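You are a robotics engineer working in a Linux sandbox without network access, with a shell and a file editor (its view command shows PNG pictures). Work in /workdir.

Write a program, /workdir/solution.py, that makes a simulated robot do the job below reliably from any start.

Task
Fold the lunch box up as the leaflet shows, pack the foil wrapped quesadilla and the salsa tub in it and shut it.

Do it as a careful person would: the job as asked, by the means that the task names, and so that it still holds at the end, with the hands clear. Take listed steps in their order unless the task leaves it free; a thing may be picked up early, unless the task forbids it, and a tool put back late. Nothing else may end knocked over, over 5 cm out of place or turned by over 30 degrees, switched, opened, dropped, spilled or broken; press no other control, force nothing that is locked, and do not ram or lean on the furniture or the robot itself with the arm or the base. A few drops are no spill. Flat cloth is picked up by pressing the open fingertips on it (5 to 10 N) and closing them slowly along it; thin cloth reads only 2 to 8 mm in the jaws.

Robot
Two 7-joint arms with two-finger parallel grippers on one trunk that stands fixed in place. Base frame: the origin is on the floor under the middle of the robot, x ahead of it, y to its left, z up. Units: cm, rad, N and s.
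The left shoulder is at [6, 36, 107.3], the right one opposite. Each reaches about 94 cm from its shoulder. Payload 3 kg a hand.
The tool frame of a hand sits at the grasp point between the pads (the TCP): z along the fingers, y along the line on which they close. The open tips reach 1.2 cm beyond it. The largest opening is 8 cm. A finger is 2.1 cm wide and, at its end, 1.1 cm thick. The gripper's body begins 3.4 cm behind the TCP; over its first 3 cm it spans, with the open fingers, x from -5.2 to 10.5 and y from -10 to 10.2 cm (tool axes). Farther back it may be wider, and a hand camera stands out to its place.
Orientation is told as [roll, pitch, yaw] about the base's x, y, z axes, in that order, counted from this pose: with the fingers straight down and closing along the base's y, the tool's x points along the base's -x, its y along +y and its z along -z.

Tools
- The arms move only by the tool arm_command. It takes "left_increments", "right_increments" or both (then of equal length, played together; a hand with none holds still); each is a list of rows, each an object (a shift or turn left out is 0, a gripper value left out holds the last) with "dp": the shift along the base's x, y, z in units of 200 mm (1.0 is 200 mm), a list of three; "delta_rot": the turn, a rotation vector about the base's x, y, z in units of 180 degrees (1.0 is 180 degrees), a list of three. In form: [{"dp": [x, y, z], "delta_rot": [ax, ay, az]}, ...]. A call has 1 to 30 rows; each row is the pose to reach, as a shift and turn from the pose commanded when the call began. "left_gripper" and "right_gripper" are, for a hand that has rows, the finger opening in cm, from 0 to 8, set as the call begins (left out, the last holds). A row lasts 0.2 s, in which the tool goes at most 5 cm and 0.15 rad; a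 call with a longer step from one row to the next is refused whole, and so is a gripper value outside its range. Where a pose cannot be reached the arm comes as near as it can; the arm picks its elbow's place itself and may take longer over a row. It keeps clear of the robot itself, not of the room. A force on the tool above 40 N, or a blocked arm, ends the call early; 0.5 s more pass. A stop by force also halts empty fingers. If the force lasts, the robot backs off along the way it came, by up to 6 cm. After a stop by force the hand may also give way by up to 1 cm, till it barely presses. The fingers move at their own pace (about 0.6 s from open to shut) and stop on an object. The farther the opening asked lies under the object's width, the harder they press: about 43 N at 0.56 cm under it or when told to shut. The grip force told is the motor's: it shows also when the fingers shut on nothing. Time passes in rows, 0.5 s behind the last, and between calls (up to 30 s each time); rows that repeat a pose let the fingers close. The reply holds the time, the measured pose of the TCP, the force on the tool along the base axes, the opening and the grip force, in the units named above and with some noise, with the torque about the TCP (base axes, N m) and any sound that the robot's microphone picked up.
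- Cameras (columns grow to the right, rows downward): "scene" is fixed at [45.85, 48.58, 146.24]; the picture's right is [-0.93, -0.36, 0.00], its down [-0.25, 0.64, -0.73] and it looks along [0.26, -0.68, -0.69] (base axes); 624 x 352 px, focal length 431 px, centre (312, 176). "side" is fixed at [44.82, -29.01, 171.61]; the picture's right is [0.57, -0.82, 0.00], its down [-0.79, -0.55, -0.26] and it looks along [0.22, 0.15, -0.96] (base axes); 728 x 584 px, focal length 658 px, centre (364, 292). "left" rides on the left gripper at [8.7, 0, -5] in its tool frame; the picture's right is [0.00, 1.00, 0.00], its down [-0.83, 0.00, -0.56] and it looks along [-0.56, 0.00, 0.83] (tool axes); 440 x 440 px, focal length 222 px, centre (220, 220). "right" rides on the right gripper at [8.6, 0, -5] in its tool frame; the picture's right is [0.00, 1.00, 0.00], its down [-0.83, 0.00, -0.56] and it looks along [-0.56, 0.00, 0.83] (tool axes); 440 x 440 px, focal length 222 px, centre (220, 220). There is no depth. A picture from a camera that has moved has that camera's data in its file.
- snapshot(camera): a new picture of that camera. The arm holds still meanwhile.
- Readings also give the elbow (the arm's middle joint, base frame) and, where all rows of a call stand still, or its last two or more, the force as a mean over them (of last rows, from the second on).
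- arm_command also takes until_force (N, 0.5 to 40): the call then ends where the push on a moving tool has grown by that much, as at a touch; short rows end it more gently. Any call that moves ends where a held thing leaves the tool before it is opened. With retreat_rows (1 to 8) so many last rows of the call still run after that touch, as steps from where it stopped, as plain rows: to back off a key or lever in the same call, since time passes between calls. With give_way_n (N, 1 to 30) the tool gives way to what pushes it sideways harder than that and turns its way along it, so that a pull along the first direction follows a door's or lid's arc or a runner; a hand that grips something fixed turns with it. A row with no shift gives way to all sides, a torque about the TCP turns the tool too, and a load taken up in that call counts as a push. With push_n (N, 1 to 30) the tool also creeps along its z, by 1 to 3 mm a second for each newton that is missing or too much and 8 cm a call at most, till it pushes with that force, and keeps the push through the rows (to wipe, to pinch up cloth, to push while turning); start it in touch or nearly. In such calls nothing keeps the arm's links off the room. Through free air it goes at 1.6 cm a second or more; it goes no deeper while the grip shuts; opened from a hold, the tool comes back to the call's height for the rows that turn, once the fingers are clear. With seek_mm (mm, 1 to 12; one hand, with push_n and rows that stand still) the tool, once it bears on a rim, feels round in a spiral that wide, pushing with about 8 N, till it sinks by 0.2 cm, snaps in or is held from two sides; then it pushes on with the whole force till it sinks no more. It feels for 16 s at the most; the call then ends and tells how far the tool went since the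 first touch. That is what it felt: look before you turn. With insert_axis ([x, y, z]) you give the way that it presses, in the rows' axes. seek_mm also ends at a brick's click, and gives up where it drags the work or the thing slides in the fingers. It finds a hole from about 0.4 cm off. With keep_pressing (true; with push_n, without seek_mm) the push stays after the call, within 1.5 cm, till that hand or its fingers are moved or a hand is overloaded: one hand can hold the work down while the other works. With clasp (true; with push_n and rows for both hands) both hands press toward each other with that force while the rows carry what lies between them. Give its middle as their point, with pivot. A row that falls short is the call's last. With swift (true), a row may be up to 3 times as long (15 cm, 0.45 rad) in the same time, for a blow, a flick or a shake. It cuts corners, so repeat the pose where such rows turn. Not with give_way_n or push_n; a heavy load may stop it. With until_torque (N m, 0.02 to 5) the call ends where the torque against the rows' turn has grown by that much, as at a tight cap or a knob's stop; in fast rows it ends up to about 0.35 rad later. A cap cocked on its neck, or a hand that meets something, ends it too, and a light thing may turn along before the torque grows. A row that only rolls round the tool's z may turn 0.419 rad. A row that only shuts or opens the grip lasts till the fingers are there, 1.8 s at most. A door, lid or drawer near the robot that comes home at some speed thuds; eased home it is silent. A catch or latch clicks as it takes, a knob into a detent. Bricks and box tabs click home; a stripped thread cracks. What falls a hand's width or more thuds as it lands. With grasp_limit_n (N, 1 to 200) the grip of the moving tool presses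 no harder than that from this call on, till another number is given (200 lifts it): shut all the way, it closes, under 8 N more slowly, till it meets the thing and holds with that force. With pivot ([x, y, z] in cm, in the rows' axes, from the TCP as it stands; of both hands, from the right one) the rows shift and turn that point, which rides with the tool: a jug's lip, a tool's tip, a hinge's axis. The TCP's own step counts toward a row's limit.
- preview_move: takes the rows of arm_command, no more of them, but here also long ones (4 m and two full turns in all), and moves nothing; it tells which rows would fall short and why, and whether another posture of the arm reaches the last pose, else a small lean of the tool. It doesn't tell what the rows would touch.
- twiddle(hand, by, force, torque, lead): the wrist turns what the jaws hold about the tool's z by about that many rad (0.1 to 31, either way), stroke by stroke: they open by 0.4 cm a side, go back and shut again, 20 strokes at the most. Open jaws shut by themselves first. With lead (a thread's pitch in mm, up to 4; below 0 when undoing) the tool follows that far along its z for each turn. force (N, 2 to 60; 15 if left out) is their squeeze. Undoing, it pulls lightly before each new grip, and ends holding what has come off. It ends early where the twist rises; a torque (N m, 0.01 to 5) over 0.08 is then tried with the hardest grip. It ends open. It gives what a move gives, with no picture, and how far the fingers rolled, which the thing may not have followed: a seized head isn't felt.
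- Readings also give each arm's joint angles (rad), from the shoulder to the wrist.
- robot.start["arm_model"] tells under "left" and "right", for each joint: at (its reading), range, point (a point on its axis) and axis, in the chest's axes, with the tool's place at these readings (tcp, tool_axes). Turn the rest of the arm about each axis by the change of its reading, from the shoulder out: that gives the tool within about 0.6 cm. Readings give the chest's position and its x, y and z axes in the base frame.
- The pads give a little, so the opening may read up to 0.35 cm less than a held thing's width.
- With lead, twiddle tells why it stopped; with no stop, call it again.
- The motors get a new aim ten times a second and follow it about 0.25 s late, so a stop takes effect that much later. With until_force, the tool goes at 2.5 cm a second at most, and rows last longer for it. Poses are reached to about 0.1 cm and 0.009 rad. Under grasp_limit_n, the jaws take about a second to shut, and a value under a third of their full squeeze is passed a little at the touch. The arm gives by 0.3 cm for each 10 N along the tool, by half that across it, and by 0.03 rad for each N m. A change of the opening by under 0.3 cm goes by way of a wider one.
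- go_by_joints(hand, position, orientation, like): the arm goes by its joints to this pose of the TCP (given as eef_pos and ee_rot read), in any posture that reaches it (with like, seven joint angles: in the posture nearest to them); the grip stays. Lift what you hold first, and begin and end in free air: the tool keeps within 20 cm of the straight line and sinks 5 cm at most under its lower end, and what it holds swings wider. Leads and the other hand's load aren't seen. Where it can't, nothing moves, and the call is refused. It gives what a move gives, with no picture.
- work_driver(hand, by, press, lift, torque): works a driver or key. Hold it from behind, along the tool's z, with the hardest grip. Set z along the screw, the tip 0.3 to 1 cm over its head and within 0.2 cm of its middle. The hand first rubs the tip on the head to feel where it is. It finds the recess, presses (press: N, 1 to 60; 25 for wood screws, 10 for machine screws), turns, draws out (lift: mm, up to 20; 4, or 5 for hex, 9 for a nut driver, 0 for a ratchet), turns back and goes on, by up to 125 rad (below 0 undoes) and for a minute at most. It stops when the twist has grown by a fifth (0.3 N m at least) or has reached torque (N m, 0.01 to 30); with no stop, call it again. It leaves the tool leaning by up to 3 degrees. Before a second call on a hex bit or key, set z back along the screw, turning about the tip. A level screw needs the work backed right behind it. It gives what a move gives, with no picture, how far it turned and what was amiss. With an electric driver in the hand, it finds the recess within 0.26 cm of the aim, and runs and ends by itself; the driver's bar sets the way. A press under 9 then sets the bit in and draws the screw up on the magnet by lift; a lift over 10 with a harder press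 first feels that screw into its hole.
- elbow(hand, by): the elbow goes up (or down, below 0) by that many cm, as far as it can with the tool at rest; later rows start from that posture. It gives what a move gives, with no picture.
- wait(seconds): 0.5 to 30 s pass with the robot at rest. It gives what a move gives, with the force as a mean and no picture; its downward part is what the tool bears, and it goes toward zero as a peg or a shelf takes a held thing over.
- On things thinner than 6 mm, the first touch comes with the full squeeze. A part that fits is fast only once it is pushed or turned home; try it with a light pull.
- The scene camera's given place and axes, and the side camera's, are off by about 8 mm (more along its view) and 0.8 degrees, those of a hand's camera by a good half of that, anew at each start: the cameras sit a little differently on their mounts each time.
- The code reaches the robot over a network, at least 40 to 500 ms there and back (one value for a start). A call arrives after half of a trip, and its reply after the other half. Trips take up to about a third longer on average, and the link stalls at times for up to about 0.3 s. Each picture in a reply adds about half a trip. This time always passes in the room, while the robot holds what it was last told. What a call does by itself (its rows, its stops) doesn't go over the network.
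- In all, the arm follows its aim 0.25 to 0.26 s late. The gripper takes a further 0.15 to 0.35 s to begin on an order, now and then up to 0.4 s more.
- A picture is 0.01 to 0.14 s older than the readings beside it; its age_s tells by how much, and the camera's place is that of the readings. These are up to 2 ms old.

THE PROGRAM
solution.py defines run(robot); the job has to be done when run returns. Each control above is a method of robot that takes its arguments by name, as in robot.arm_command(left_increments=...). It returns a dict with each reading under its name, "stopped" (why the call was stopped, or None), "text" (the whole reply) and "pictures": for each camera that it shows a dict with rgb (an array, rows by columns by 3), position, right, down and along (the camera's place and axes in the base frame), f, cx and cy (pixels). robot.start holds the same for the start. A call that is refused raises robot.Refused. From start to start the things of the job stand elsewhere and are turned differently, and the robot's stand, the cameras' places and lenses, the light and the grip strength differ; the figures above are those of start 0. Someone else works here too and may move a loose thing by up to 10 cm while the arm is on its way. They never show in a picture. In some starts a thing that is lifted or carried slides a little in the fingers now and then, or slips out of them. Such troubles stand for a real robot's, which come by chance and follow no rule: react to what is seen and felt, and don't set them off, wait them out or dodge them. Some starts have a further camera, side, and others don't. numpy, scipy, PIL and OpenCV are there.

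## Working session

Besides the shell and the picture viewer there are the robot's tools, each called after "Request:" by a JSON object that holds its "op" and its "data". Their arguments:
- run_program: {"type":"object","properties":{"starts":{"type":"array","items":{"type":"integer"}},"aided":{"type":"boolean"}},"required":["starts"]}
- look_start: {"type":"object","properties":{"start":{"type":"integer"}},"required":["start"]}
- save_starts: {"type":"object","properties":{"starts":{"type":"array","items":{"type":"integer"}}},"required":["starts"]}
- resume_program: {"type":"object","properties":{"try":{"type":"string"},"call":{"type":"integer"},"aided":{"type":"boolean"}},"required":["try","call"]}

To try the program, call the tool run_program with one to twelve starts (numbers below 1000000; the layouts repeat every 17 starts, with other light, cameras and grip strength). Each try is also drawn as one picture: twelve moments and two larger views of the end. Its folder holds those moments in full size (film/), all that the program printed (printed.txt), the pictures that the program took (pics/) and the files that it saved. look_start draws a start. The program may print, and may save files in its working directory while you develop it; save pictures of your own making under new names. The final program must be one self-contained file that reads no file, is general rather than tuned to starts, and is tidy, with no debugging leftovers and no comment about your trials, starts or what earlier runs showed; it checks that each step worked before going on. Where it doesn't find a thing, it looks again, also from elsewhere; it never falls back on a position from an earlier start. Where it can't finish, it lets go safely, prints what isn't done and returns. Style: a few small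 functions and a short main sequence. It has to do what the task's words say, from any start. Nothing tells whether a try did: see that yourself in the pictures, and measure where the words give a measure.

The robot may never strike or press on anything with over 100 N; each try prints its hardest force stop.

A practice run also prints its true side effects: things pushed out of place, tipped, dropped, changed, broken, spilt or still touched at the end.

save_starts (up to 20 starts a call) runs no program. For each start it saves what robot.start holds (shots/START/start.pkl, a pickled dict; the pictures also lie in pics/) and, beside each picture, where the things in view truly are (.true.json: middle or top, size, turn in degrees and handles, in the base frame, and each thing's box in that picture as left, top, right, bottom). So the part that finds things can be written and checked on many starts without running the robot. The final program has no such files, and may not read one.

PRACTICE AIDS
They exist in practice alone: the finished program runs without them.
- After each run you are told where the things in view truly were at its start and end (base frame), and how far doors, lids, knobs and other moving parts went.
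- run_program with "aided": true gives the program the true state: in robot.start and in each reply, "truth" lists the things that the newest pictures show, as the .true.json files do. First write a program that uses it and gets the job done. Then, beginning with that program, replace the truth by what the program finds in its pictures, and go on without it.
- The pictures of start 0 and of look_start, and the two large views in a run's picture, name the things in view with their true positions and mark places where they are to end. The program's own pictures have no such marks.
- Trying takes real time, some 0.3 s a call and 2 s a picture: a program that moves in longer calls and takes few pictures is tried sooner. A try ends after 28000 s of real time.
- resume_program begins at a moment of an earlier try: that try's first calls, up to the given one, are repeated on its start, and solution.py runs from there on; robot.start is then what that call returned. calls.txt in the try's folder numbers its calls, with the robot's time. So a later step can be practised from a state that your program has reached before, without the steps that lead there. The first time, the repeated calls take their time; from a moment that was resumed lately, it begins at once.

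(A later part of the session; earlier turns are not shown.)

```bash
cd /workdir && ls -la . src dev | head -120 && cat mk2.sh && wc -l src/*.py
```

```text
.:
total 76
drwxr-xr-x  9 agent agent  4096 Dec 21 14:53 .
drwxr-xr-x 22 root  root   4096 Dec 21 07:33 ..
drwxr-xr-x  2 agent agent  4096 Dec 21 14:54 __pycache__
drwxr-xr-x  2 agent agent  4096 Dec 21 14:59 dev
-rwxr-xr-x  1 agent agent   171 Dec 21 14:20 lg.sh
-rwxr-xr-x  1 agent agent    94 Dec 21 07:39 mk.sh
-rwxr-xr-x  1 agent agent    83 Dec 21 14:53 mk2.sh
drwxr-xr-x  2 agent agent  4096 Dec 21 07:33 pics
drwxr-xr-x 90 agent agent  4096 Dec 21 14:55 runs
drwxr-xr-x 19 agent agent  4096 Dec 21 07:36 shots
-rw-r--r--  1 agent agent 13120 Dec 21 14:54 solution.py
drwxr-xr-x  2 agent agent  4096 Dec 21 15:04 src
drwxr-xr-x  3 agent agent  4096 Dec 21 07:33 start0

dev:
total 288
drwxr-xr-x 2 agent agent  4096 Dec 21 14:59 .
drwxr-xr-x 9 agent agent  4096 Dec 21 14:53 ..
-rw-r--r-- 1 agent agent   771 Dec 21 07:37 common.py
-rw-r--r-- 1 agent agent  1220 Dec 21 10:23 drag.py
-rw-r--r-- 1 agent agent  1246 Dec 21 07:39 e1.py
-rw-r--r-- 1 agent agent   640 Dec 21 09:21 e10.py
-rw-r--r-- 1 agent agent  1357 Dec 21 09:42 e11.py
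-rw-r--r-- 1 agent agent   396 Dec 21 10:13 e12.py
-rw-r--r-- 1 agent agent   499 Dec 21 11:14 e13.py
-rw-r--r-- 1 agent agent   455 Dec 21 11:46 e14.py
-rw-r--r-- 1 agent agent   407 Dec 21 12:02 e15.py
-rw-r--r-- 1 agent agent   614 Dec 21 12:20 e16.py
-rw-r--r-- 1 agent agent   762 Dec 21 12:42 e17.py
-rw-r--r-- 1 agent agent   186 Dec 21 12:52 e18.py
-rw-r--r-- 1 agent agent  1381 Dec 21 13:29 e19.py
-rw-r--r-- 1 agent agent  1631 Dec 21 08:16 e2.py
-rw-r--r-- 1 agent agent   814 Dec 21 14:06 e20.py
-rw-r--r-- 1 agent agent   641 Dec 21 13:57 e21.py
-rw-r--r-- 1 agent agent  1160 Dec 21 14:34 e22.py
-rw-r--r-- 1 agent agent   562 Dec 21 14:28 e23.py
-rw-r--r-- 1 agent agent   635 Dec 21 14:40 e24.py
-rw-r--r-- 1 agent agent   710 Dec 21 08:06 e3.py
-rw-r--r-- 1 agent agent  1386 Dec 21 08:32 e4.py
-rw-r--r-- 1 agent agent  1908 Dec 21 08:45 e5.py
-rw-r--r-- 1 agent agent   798 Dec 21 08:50 e6.py
-rw-r--r-- 1 agent agent   108 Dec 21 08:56 e7.py
-rw-r--r-- 1 agent agent   924 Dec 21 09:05 e8.py
-rw-r--r-- 1 agent agent   471 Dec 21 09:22 e9.py
-rw-r--r-- 1 agent agent   830 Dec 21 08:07 handview.py
-rw-r--r-- 1 agent agent  1365 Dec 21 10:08 kin.py
-rw-r--r-- 1 agent agent 11803 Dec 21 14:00 lib.py
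-rw-r--r-- 1 agent agent   253 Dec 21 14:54 m1.py
-rw-r--r-- 1 agent agent  5709 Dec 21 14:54 mock.py
-rw-r--r-- 1 agent agent  5161 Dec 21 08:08 model.py
-rw-r--r-- 1 agent agent  1031 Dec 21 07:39 outline.py
-rw-r--r-- 1 agent agent  1273 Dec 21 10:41 q.py
-rw-r--r-- 1 agent agent  6425 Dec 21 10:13 s1.py
-rw-r--r-- 1 agent agent  7621 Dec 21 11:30 s2.py
-rw-r--r-- 1 agent agent  5289 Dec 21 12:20 s3.py
-rw-r--r-- 1 agent agent  2429 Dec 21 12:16 s4.py
-rw-r--r-- 1 agent agent  3077 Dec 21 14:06 s5.py
-rw-r--r-- 1 agent agent  3241 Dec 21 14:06 s6.py
-rw-r--r-- 1 agent agent  3652 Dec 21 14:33 s7.py
-rw-r--r-- 1 agent agent  1251 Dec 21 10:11 t1.py
-rw-r--r-- 1 agent agent  1320 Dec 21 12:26 t10.py
-rw-r--r-- 1 agent agent   279 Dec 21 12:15 t11.py
-rw-r--r-- 1 agent agent   322 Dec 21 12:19 t12.py
-rw-r--r-- 1 agent agent   843 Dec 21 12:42 t13.py
-rw-r--r-- 1 agent agent  1939 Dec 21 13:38 t14.py
-rw-r--r-- 1 agent agent  1156 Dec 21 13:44 t15.py
-rw-r--r-- 1 agent agent   704 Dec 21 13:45 t16.py
-rw-r--r-- 1 agent agent   281 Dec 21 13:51 t17.py
-rw-r--r-- 1 agent agent   939 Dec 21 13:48 t18.py
-rw-r--r-- 1 agent agent   545 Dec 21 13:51 t19.py
-rw-r--r-- 1 agent agent   208 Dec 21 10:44 t2.py
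-rw-r--r-- 1 agent agent  1220 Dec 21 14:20 t20.py
-rw-r--r-- 1 agent agent   942 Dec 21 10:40 t3.py
-rw-r--r-- 1 agent agent   518 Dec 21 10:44 t4.py
-rw-r--r-- 1 agent agent   945 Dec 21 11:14 t5.py
-rw-r--r-- 1 agent agent   702 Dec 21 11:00 t6.py
-rw-r--r-- 1 agent agent   556 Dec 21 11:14 t7.py
-rw-r--r-- 1 agent agent   182 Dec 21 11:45 t8.py
-rw-r--r-- 1 agent agent   944 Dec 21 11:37 t9.py
-rw-r--r-- 1 agent agent  1433 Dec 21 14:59 v.py
-rw-r--r-- 1 agent agent  1714 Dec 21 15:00 v1.py

src:
total 72
drwxr-xr-x 2 agent agent  4096 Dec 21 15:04 .
drwxr-xr-x 9 agent agent  4096 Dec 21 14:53 ..
-rw-r--r-- 1 agent agent  9248 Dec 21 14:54 a_core.py
-rw-r--r-- 1 agent agent 11223 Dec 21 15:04 b_sight.py
-rw-r--r-- 1 agent agent  3180 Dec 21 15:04 c_job.py
-rw-r--r-- 1 agent agent 27137 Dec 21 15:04 d_steps.py
-rw-r--r-- 1 agent agent  2804 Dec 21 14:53 probe.py
-rw-r--r-- 1 agent agent  1068 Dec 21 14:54 x1.py
#!/bin/bash
cd /workdir; cat "$@" > solution.py; python3 -m py_compile solution.py
  230 src/a_core.py
  200 src/b_sight.py
   69 src/c_job.py
  611 src/d_steps.py
   46 src/probe.py
   18 src/x1.py
 1174 total
```

```bash
cd /workdir && cat src/a_core.py
```

```text
"""Folds the flat lunch box up, packs the quesadilla and the salsa tub in it and shuts it.

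Lengths are in cm, angles in degrees. Places on the box are given as (u, v, w): from the middle of its floor
toward the working arm's own side, toward the lid, and up. So one routine serves either arm.
"""
import re

import cv2
import numpy as np
from scipy.optimize import least_squares
from scipy.spatial.transform import Rotation

X, Y, Z = np.eye(3)
DOWN = np.diag([-1., 1., -1.])


class Failed(Exception):
    """A step did not do what it should."""


def check(ok, problem):
    if not ok:
        raise Failed(problem)


# ---------------------------------------------------------------- geometry

def sind(a):
    return np.sin(np.radians(a))


def cosd(a):
    return np.cos(np.radians(a))


def wrap(a):
    return (a + 180) % 360 - 180


def rot(axis, a):
    return Rotation.from_rotvec(np.radians(a) * axis).as_matrix()


def turn_between(start, end):
    return Rotation.from_matrix(end @ start.T).as_rotvec()


def hand(camera, lean=0., roll=0.):
    """Fingers down with the camera at this azimuth; lean tilts the wrist away from the camera, roll across it."""
    return rot(Z, camera + 180) @ rot(Y, lean) @ rot(X, roll) @ DOWN


def keyed(a, table):
    """The table's other columns, interpolated at a in its first."""
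    first, *others = np.transpose(table)
    return [np.interp(a, first, column) for column in others]


class Frame:
    """A place and a turn on the table; with side -1 it is mirrored, for the left arm."""

    def __init__(self, origin, yaw, side=1):
        self.origin, self.yaw, self.side = np.array(origin, float), yaw, side
        self.axes = rot(Z, yaw) @ np.diag([side, 1, 1])

    def of(self, arm):
        return Frame(self.origin, self.yaw, arm.side)

    def point(self, local):
        return self.origin + np.asarray(local, float) @ self.axes.T

    def local(self, point):
        return (point - self.origin) @ self.axes

    def pose(self, local, turn, tool_point=(0, 0, 1.2)):
        """The tool pose that puts a point of the tool, by default the middle of its tips, at this place."""
        turn = self.axes @ turn
        return self.point(local) - turn @ tool_point, turn @ np.diag([1, self.side, 1])

    def offset(self, pose, by):
        return pose[0] + self.axes @ by, pose[1]


# ---------------------------------------------------------------- arms

def rows_through(start, paths, step, turn):
    """Cuts the arms' paths into rows of poses that are at most step and turn apart."""
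    rows = [start]
    for goals in zip(*paths):
        legs = [(p, R, q - p, turn_between(R, S)) for (p, R), (q, S) in zip(rows[-1], goals)]
        count = max(max(1, np.linalg.norm(d) / step, np.linalg.norm(r) / turn) for _, _, d, r in legs)
        for f in np.linspace(0, 1, int(np.ceil(count)) + 1)[1:]:
            rows.append([(p + f * d, Rotation.from_rotvec(f * r).as_matrix() @ R) for p, R, d, r in legs])
    return rows[1:]


class Rig:
    """The robot, its last reply and the clicks that it has heard."""

    def __init__(self, robot):
        self.robot, self.reply, self.clicks = robot, robot.start, 0
        self.left, self.right = self.arms = Arm(self, 'left', -1), Arm(self, 'right', 1)
        self.left.other, self.right.other = self.right, self.left

    def call(self, control, **arguments):
        try:
            self.reply = {**self.reply, 'stopped': None, 'text': '', **getattr(self.robot, control)(**arguments)}
        except self.robot.Refused as refusal:
            raise Failed(f'the robot refused: {refusal}')
        self.clicks += ' '.join(re.findall('heard.*', self.reply['text'])).count('click')
        if self.reply['stopped']:
            for arm in self.arms:
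                arm.aim = arm.pose
        return self.reply['stopped']

    def play(self, paths, step=4.5, turn=.14, **options):
        """Moves arms together along lists of poses. A thing leaving the fingers only interrupts the move."""
        rows = rows_through([arm.aim for arm in paths], paths.values(), step, turn)
        while rows:
            part = rows[:30]
            for arm, poses in zip(paths, zip(*part)):
                p, R = arm.aim
                options[arm.name + '_increments'] = [
                    dict(dp=((q - p) / 20).tolist(), delta_rot=(turn_between(R, S) / np.pi).tolist()) for q, S in poses]
                arm.aim = poses[-1]
            stopped = self.call('arm_command', **options)
            check(not stopped or 'left the tool' in stopped, stopped)
            rows = rows[int(re.search(r'\d+', stopped)[0]) if stopped else 30:]
            if stopped:
                rows = rows_through([arm.aim for arm in paths], zip(*rows), step, turn)
        for arm in paths:
            miss = np.linalg.norm(arm.pose[0] - arm.aim[0])
            short = miss > 2 and 'push_n' not in options
            if short or 'push_n' in options or (miss > .4 and np.linalg.norm(arm.force) < 3):
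                arm.aim = arm.pose
            check(not short, f'the {arm.name} arm fell short')


class Arm:
    def __init__(self, rig, name, side):
        self.rig, self.name, self.side = rig, name, side
        self.aim = self.pose

    def reading(self, name):
        return np.array(self.rig.reply[f'{self.name}_{name}'], float)

    @property
    def pose(self):
        return self.reading('eef_pos'), Rotation.from_euler('xyz', self.reading('ee_rot')).as_matrix() @ DOWN

    @property
    def force(self):
        return self.reading('contact_force')

    @property
    def gap(self):
        return float(self.reading('finger_gap'))

    def move(self, *path, grip=None, **options):
        if grip is not None:
            options[self.name + '_gripper'] = grip
        self.rig.play({self: path}, **options)

    def stay(self, rows=2, **options):
        self.move(*[self.aim] * rows, **options)

    def shift(self, by, **options):
        self.move((self.aim[0] + by, self.aim[1]), **options)

    def reach(self, *path, **options):
        """Moves, then takes out the error that is left."""
        self.move(*path, **options)
        if np.linalg.norm(self.pose[0] - path[-1][0]) > .07:
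            self.aim = self.pose
            self.move(path[-1])

    def chain(self, angles):
        """The tool's place and axes, and the places of the joints, at these joint angles."""
        start = self.rig.robot.start
        model, place, turn, joints = start['arm_model'][self.name], np.array(start['chest position']), np.eye(3), []
        for axis, point, a in zip(np.array(model['axis']), model['point'], angles - model['at']):
            joints.append(place + turn @ point)
            turn = turn @ rot(axis, np.degrees(a))
            place = joints[-1] - turn @ point
        return place + turn @ model['tcp'], turn @ np.transpose(model['tool_axes']), joints

    def posture(self, pose, elbow_out, bend):
        """Joint angles for a pose, with the elbow that far outside the upright plane through shoulder and tool."""
        (p, R), k = pose, -self.side
        low, high = np.transpose(self.rig.robot.start['arm_model'][self.name]['range'])
        shoulder = self.chain(low)[2][1]
        bearing = np.arctan2(p[1] - shoulder[1], p[0] - shoulder[0])
        roll = (k * (np.arctan2(R[1, 0], R[0, 0]) - bearing) + np.pi - 2.35) % (2 * np.pi) - 3.93
        usual = np.array([-k * bearing, .3, 0, 2.2, 0, bend, roll])
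        outward = k * np.array([-np.sin(bearing), np.cos(bearing), 0])

        def misfit(angles):
            place, axes, joints = self.chain(angles)
            elbow = (joints[3] - shoulder) @ outward - elbow_out
            return np.r_[place - p, 20 * turn_between(R, axes), .2 * elbow, .05 * (angles - usual)]
        first = np.clip(usual, low + .1, high - .1)
        return least_squares(misfit, first, bounds=(low + .05, high - .05), xtol=1e-4, ftol=1e-4).x

    def fly(self, pose, above=0., grip=None, elbow_out=0., bend=.6):
        """Goes by the joints to that far above the pose, in a posture fit for the work, and down to it."""
        over = pose[0] + above * Z
        if self.aim[0][2] < over[2] - .5:
            self.shift((over[2] - self.aim[0][2]) * Z)
        if grip is not None and abs(self.gap - grip) > .3:
            self.stay(grip=grip)
        stopped = self.rig.call('go_by_joints', hand=self.name, position=over.tolist(),
                                orientation=Rotation.from_matrix(pose[1] @ DOWN).as_euler('xyz').tolist(),
                                like=self.posture((over, pose[1]), elbow_out, bend).tolist())
        self.aim = self.pose
        check(not stopped, stopped)
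        if above:
            self.move(pose)

    def press(self, newtons):
        """From 5 mm above the card, presses on it with this force and none sideways."""
        self.shift(-(.5 + newtons / 50) * Z, step=.2)
        for _ in range(3):
            error = self.force - newtons * Z
            if np.abs(error).max() < 2.2:
                break
            self.move(*[(self.aim[0] + np.clip(error / [50, 50, 32], -.4, .4), self.aim[1])] * 3)

    def let_go(self, back=6., gap=2.5):
        self.stay(grip=gap, grasp_limit_n=200)
        self.shift(-back * self.aim[1][:, 2])
```

```bash
cd /workdir && cat src/b_sight.py
```

```text
# ---------------------------------------------------------------- shapes

def mirrored(half):
    return half + [(-u, v) for u, v in half[::-1]]


def lunch_box():
    """Each panel's parent, a point and the direction of its crease, its outline in the flat blank and its faces."""
    panels = {
        'floor': (None, (0, 0), X, mirrored([(8.33, -5.27), (8.33, 5.27)])),
        'front': ('floor', (0, -5.27), -X, mirrored([(8, -10.25), (8, -5.27)])),
        'back': ('floor', (0, 5.27), X, mirrored([(8, 5.27), (8, 10.33)])),
        'lid': ('back', (0, 10.33), X, mirrored([(7.2, 10.33), (7.2, 20.5)])),
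        'tuck': ('lid', (0, 20.5), X, mirrored([(6.7, 20.5), (6.7, 23.2), (6.1, 24.45), (4.8, 25)]))}
    ear = [(8, 5.55), (12.5, 5.55), (12.87, 5.95), (12.87, 8.55), (10.4, 10.05), (8, 10.2)]
    for side, k in (('left ', -1), ('right ', 1)):
        for name, parent, crease, outline in (
                ('side', 'floor', 8.33, [(8.33, -5.4), (13.43, -5.4), (13.43, 5.4), (8.33, 5.4)]),
                ('rim', side + 'side', 13.43, [(13.43, -5.05), (14.11, -5.05), (14.11, 5.05), (13.43, 5.05)]),
                ('inner', side + 'rim', 14.11, [(14.11, -5.05), (19.15, -4.7), (19.15, 4.7), (14.11, 5.05)]),
                ('front ear', 'front', 8, [(u, -v) for u, v in ear]),
                ('back ear', 'back', 8, ear),
                ('wing', 'lid', 7.2, [(7.2, 10.55), (8.65, 10.95), (10.1, 12.65), (11.4, 15), (11.4, 18.55), (7.2, 19.9)])):
            panels[side + name] = (parent, (k * crease, 0), -k * Y, [(k * u, v) for u, v in outline])
    return {name: (*panel, (0, .3)) for name, panel in panels.items()}


def lying(outline, faces):
    return {'floor': (None, (0, 0), X, outline, faces)}


class Thing:
    """A thing of convex panels, where it is believed to be and how far each crease is folded."""

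    def __init__(self, name, panels):
        self.name, self.panels, self.frame = name, panels, None
        self.folds = dict.fromkeys(panels, 0.)

    def corners(self, frame, folds):
        """For each panel, the corners of its two faces."""
        placed, result = {None: (frame.origin, frame.axes)}, []
        for name, (parent, crease, axis, outline, faces) in self.panels.items():
            (p, R), turn, pivot = placed[parent], rot(axis, folds[name]), np.array([*crease, .15])
            p, R = placed[name] = p + R @ (pivot - turn @ pivot), R @ turn
            result.append(p + np.array([[(u, v, w) for u, v in outline] for w in faces]) @ R.T)
        return result


TUB = lying([(2.1 * cosd(a), 2.1 * sind(a)) for a in range(0, 360, 30)], (1.7, 2))
QUESADILLA = lying([(4.4 * cosd(a), 4.6 * sind(a) - 2.3) for a in range(0, 181, 20)], (1, 1.7))


# ---------------------------------------------------------------- sight

class Picture:
    """A hand camera's picture as warmth: 1 on the table's wood, 0 on white card or foil."""

    def __init__(self, data, camera):
        self.camera, self.place, self.focal = camera, np.array(data['position']), data['f']
        self.axes = np.array([data['right'], data['down'], data['along']])
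        self.centre = np.array([data['cx'], data['cy']]) - .5
        red, _, blue = cv2.split(np.log(cv2.GaussianBlur(np.float32(data['rgb']), (0, 0), .7) + 6))
        self.colour = red - blue

    def pixels(self, points, error):
        """Projects points; error is the camera's shift and small turn on its mount."""
        seen = (points - self.place) @ self.axes.T
        seen = seen + error[:3] + np.cross(np.radians(error[3:]), seen)
        return self.centre + self.focal * seen[..., :2] / np.maximum(seen[..., 2:], .1)

    def warmth(self, pixels, wood):
        """NaN outside the picture and where the hand's own fingers may be."""
        x, y = np.float32(np.moveaxis(pixels, -1, 0))
        colour = cv2.remap(self.colour, x, y, cv2.INTER_LINEAR)
        inside = (abs(x - self.centre[0]) < self.centre[0] - 1) & (y > 1) & (y < self.centre[1] + .3 * self.focal)
        return np.where(inside, 1 + (colour - wood) / .4, np.nan)


def like_wood(warmth):
    return 1.5 - 2.5 * abs(warmth - 1)


class Sight:
    """Finds things by their outlines against the wood, and learns how the cameras sit on the hands."""

    CELL = .4

    def __init__(self):
        self.error = dict(left=np.zeros(6), right=np.zeros(6))
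        self.wood, self.table = {}, 74.
        self.xs, self.ys = np.arange(10, 100, self.CELL), np.arange(-80, 45, self.CELL)

    def learn_wood(self, pictures):
        for camera in self.error:
            colours = np.array([p.colour[:len(p.colour) * 2 // 3] for p in pictures if p.camera == camera])
            counts, bins = np.histogram(colours, 50, (.2, .7))
            peak = bins[np.convolve(counts, np.ones(9), 'same').argmax()]
            self.wood[camera] = np.median(colours[abs(colours - peak) < .1])

    def map(self, pictures, height, measure):
        """A measure of the warmth all over a level plane, averaged over the pictures with the nearest foremost."""
        grid = np.stack(np.broadcast_arrays(self.xs[:, None], self.ys, self.table + height), -1)
        warmth = np.array([p.warmth(p.pixels(grid, self.error[p.camera]), self.wood[p.camera]) for p in pictures])
        weights = np.isfinite(warmth) * [(np.linalg.norm(grid - p.place, axis=2) / 40) ** -6 for p in pictures]
        return np.float32(np.nansum(weights * measure(warmth).clip(0, 1), 0) / (weights.sum(0) + 1e-3))

    def table_sides(self, pictures):
        """The x of the table's front edge and the y of its right end."""
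        bare = self.map(pictures, 0, like_wood)
        rise = np.r_[-np.ones(5), np.ones(5)]
        front = np.correlate(bare[:, abs(self.ys) < 35].mean(1), rise, 'same')[self.xs < 55].argmax()
        right = np.correlate(bare[front:front + 75].mean(0), rise, 'same')[self.ys < -35].argmax()
        return self.xs[front] - self.CELL / 2, self.ys[right] - self.CELL / 2

    def search(self, thing, pictures, yaws, blocked=()):
        """The best match of the thing's footprint on the whole table, as score and frame."""
        pale = self.map(pictures, thing.panels['floor'][-1][1], lambda warmth: 1.5 - 2 * warmth)
        for outline in blocked:
            cv2.fillConvexPoly(pale, self.cells(outline), 0, shift=4)
        best, half = (-1, None), 70 if len(thing.panels) > 1 else 20
        for yaw in yaws:
            inside = np.zeros((2 * half + 1,) * 2, np.float32)
            for corners in thing.corners(Frame((0, 0, 0), yaw), thing.folds):
                if corners[..., 2].max() < 2.5:
                    cv2.fillConvexPoly(inside, self.cells(corners[0], -half * self.CELL), 1, shift=4)
            ring = cv2.dilate(inside, cv2.getStructuringElement(cv2.MORPH_ELLIPSE, (5, 5))) - inside
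            score = cv2.filter2D(pale, -1, inside / inside.sum() - ring / ring.sum())
            i, j = np.unravel_index(score.argmax(), score.shape)
            if score[i, j] > best[0]:
                best = score[i, j], Frame((self.xs[i], self.ys[j], self.table), yaw)
        return best

    def cells(self, points, corner=None):
        return np.int32(16 * (points[:, :2] - (corner or (self.xs[0], self.ys[0])))[:, ::-1] / self.CELL)

    def edges(self, corners, picture, reach):
        """Pairs points on the expected outline with the nearest change from card to wood across it."""
        polygons = [picture.pixels(c, self.error[picture.camera]).clip(-3000, 3000) for c in corners]
        covered, samples, first = np.zeros(picture.colour.shape, np.uint8), [], 0
        for solid, polygon in zip(corners, polygons):
            cv2.fillConvexPoly(covered, cv2.convexHull(np.int32(16 * polygon.reshape(-1, 2))), 1, shift=4)
            count = solid.shape[1]
            for a, b in zip(range(count), np.roll(range(count), -1)):
                along = polygon[1, b] - polygon[1, a]
                normal = np.array([along[1], -along[0]]) / (np.linalg.norm(along) + 1e-9)
                normal *= np.sign(normal @ (polygon[1, a] - polygon[1].mean(0)))
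                face = first + count * int(normal @ (polygon[1, a] - polygon[0, a]) > 0)
                number = 1 + int(min(np.linalg.norm(solid[0, b] - solid[0, a]) / .6, np.linalg.norm(along) / 3))
                samples += [(face + a, face + b, (i + .5) / number, *normal) for i in range(number)]
            first += 2 * count
        samples = np.reshape(samples, (-1, 5))
        at, normals = picture.pixels(on_edges(corners, samples), self.error[picture.camera]), samples[:, 3:]
        offsets = np.arange(-reach - 2, reach + 2.1, .5)
        lines = np.float32(at[:, None] + normals[:, None] * offsets[:, None])
        profile = np.minimum(1, abs(picture.warmth(lines, self.wood[picture.camera])))
        hidden = cv2.remap(covered, lines[..., 0], lines[..., 1], cv2.INTER_NEAREST)[:, abs(offsets - 3) < 1.1].any(1)
        visible = ~hidden & np.isfinite(profile[:, abs(offsets) < 3]).all(1)
        rise = np.nan_to_num(np.diff(profile))
        step = cv2.filter2D(rise, -1, np.array([[.3, .7, 1, 1, 1, 1, 1, .7, .3]]), borderType=cv2.BORDER_CONSTANT)
        middles = offsets[1:] - .25
        peak = (step - .15 * abs(middles) / reach).argmax(1)
        weights = np.maximum(rise, 0) * (abs(middles - middles[peak, None]) < 2.1) + 1e-9
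        found = visible & (step[np.arange(len(peak)), peak] > .45)
        targets = (at * normals).sum(1) + weights @ middles / weights.sum(1)
        return samples[found], targets[found], visible.sum()

    def fit(self, thing, pictures, creases=(), reaches=(16, 8, 4, 3), calibrate=False):
        """Moves the thing and these creases onto the pictured outline. Returns the share of it that matches."""
        frame, folds = thing.frame, thing.folds
        first = np.r_[frame.origin[:2], frame.yaw, [folds[c] for c in creases]]
        doubt = np.r_[3, 3, 10, [15] * len(creases)]
        if calibrate:
            first, doubt = np.r_[first, np.zeros(12)], np.r_[doubt, [.35] * 12]

        def place(x):
            if calibrate:
                self.error = dict(left=x[-12:-6], right=x[-6:])
            thing.frame, thing.folds = Frame((*x[:2], self.table), x[2]), {**folds, **dict(zip(creases, x[3:]))}
            return thing.corners(thing.frame, thing.folds)

        def misfit(x):
            corners = place(x)
            errors = [(p.pixels(on_edges(corners, samples), self.error[p.camera]) * samples[:, 3:]).sum(1) - targets
                      for p, (samples, targets, _) in zip(pictures, pairs)]
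            return np.concatenate(errors + [(x - first) / doubt])
        x = first
        for reach in reaches:
            corners = place(x)
            pairs = [self.edges(corners, p, reach) for p in pictures]
            x = least_squares(misfit, x, loss='cauchy', f_scale=reach / 4, x_scale=doubt, max_nfev=8).x
        return (abs(misfit(x)[:-len(x)]) < 1.5).sum() / (10 + sum(visible for _, _, visible in pairs))


def on_edges(corners, samples):
    """The points that samples name by two corners and a fraction of the way between them."""
    points = np.vstack([c.reshape(-1, 3) for c in corners])
    start, end = points[samples[:, :2].T.astype(int)]
    return start + samples[:, 2:3] * (end - start)
```

```bash
cd /workdir && cat src/c_job.py src/probe.py
```

```text
# ---------------------------------------------------------------- keeping track of things

class Job(Rig):
    """The robot with what it knows of the table, the box and the food, and what each hand holds."""

    def __init__(self, robot):
        super().__init__(robot)
        self.sight, self.box = Sight(), Thing('lunch box', lunch_box())
        self.food = Thing('quesadilla', QUESADILLA), Thing('salsa tub', TUB)
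        self.pictures, self.holder, self.carried, self.packed = [], None, None, []
        self.edge = self.right_end = None

    def at(self, x, y):
        """The frame of a box that stands there, square to the robot."""
        return Frame((x, y, self.sight.table), -90)

    def frame(self, arm):
        return self.box.frame.of(arm)

    def snap(self, *arms):
        pictures = []
        for arm in arms:
            self.call('snapshot', camera=arm.name)
            pictures.append(Picture(self.reply['pictures'][arm.name], arm.name))
        return pictures

    def survey(self):
        """Pictures the table all round from above."""
        def pose(arm, camera):
            return self.at(50, -10).of(arm).pose((19, 0, 28), hand(camera))
        for arm in self.arms:
            arm.fly(pose(arm, 270), grip=None if self.carried else 8)
        self.pictures = []
        for camera in (200, 270, 450, 360):
            self.play({arm: [pose(arm, 360), pose(arm, camera)] if camera == 450 else [pose(arm, camera)]
                       for arm in self.arms})
            self.pictures += self.snap(*self.arms)

    def find_box(self, pictures, creases=(), spread=40, **options):
        box = self.box
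        yaws = np.arange(-spread, spread, 4) + (box.frame.yaw if box.frame else 0)
        box.frame = self.sight.search(box, pictures, yaws)[1]
        check(self.sight.fit(box, pictures, creases, **options) > .5, 'the box is not in sight')

    def find_food(self, food, pictures):
        """The likeliest few places are tried, as other things on the table look much the same."""
        blocked = [c[0] for c in self.box.corners(self.box.frame, self.box.folds) if c[..., 2].min() < self.sight.table + 1]
        for _ in range(3):
            score, frame = self.sight.search(food, pictures, range(0, 360, 10) if food is self.food[0] else [0], blocked)
            food.frame, before = frame, food.frame
            if score > .6 and self.sight.fit(food, pictures, reaches=(6, 4, 3)) > .45:
                return
            blocked.append(food.corners(frame, food.folds)[0][0])
            food.frame = before
        raise Failed(f'the {food.name} is not in sight')

    def view(self, arm):
        x, y, _ = self.box.frame.origin
        return self.at(np.clip(x + 2, 44, 56), y).of(arm).pose((15, 0, 23), hand(0))

    def look(self, arm, expected=None, fly=True):
        """Measures where the box is, and the creases for which an angle is expected."""
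        if fly:
            arm.fly(self.view(arm), elbow_out=3 - 3 * arm.side)
        self.box.folds.update(expected or {})
        check(self.sight.fit(self.box, self.snap(arm), list(expected or ())) > .4, 'the box is not as expected')
        return self.frame(arm)


# ---------------------------------------------------------------- DEV PROBE
import pickle, sys
np.set_printoptions(precision=2, suppress=True, linewidth=200)
LOG = open('log.txt', 'w'); TRUTH = {}; FRESH = set(); COUNT = [0]; LAST = {}
def say(*a): print(*a, file=LOG, flush=True)
def note(r):
    t = r.get('truth')
    if t:
        if isinstance(t, dict): t = t.get('things', t)
        TRUTH.update({x['name']: x for x in t}); FRESH.clear(); FRESH.update(x['name'] for x in t)
def abbr(n): return ''.join(w[0] for w in n[10:].split()).upper() if n != 'lunch box lid' else 'LID'
def truebox(): t = TRUTH['lunch box']; return Frame([*t['centre'][:2], 74.], t['yaw'])
def angles():
    if 'lunch box' not in TRUTH: return ''
    b = TRUTH['lunch box']
    return ' '.join(f"{abbr(n)}={t['now']:.0f}{'' if n in FRESH else '?'}" for n, t in sorted(TRUTH.items()) if 'now' in t and abs(t['now']) > 1.5) + f" @{b['centre'][0]},{b['centre'][1]},{b['yaw']:.0f}" + (f" tilt{b['tilt']}" if b['tilt'] else '')
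def caller():
    f = sys._getframe(2)
    while f.f_back and (f.f_code.co_qualname.startswith(('Rig.', 'Arm.', '_call', 'Eye.')) or f.f_code.co_name[0] == '<'): f = f.f_back
    return f'{f.f_code.co_name}:{f.f_lineno-f.f_code.co_firstlineno}'
_call0 = Rig.call
def _call(self, control, **a):
    if not COUNT[0]: note(self.robot.start)
    where = caller()
    try: stopped = _call0(self, control, **a)
    except Failed as e: say('   REFUSED', where, str(e)[:300]); raise
    COUNT[0] += 1; r = self.reply; note(r); o = f'[{COUNT[0]}] {where}'; f = lambda v, n=2: ' '.join(f'{x:.{n}f}' for x in v)
    for arm in self.arms:
        p, F = arm.pose[0], arm.force
        if arm.name in LAST and np.linalg.norm(p-LAST[arm.name][0]) < .05 and np.linalg.norm(F) < 2.5 and abs(arm.gap-LAST[arm.name][1]) < .2: continue
        LAST[arm.name] = p, arm.gap
        if 'lunch box' in TRUTH: B = truebox().of(arm); p, F = B.local(p), F @ B.axes
        o += f' {arm.name[0]}[{f(p, 1)}] F[{f(F, 1)}] g{arm.gap:.2f}'
        q = arm.reading('joint angles')
        if abs(q[4]) > 2.4 or q[5] < -.45: o += f' q[{f(q, 1)}]'
    extra = [l for l in r['text'].split('\n') if ':' not in l[:22] and not l.startswith(('left_', 'right_', 'stops so far')) and 'joints allow' not in l and l]
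    say(o, '|', angles(), *re.findall('heard.*', r['text']))
    if stopped: say('   STOP', stopped[:200])
    elif extra and control == 'arm_command': say('   NOTE', ' '.join(extra)[:300])
    if control == 'snapshot':
        keep = {k: v for k, v in r.items() if k not in ('text', 'truth', 'pictures')}
        pickle.dump(dict(where=where, picture=r['pictures'][a['camera']], camera=a['camera'], reply=keep, truth=dict(TRUTH), fresh=set(FRESH)), open(f'look{COUNT[0]:03d}.pkl', 'wb'))
    return stopped
Rig.call = _call
```

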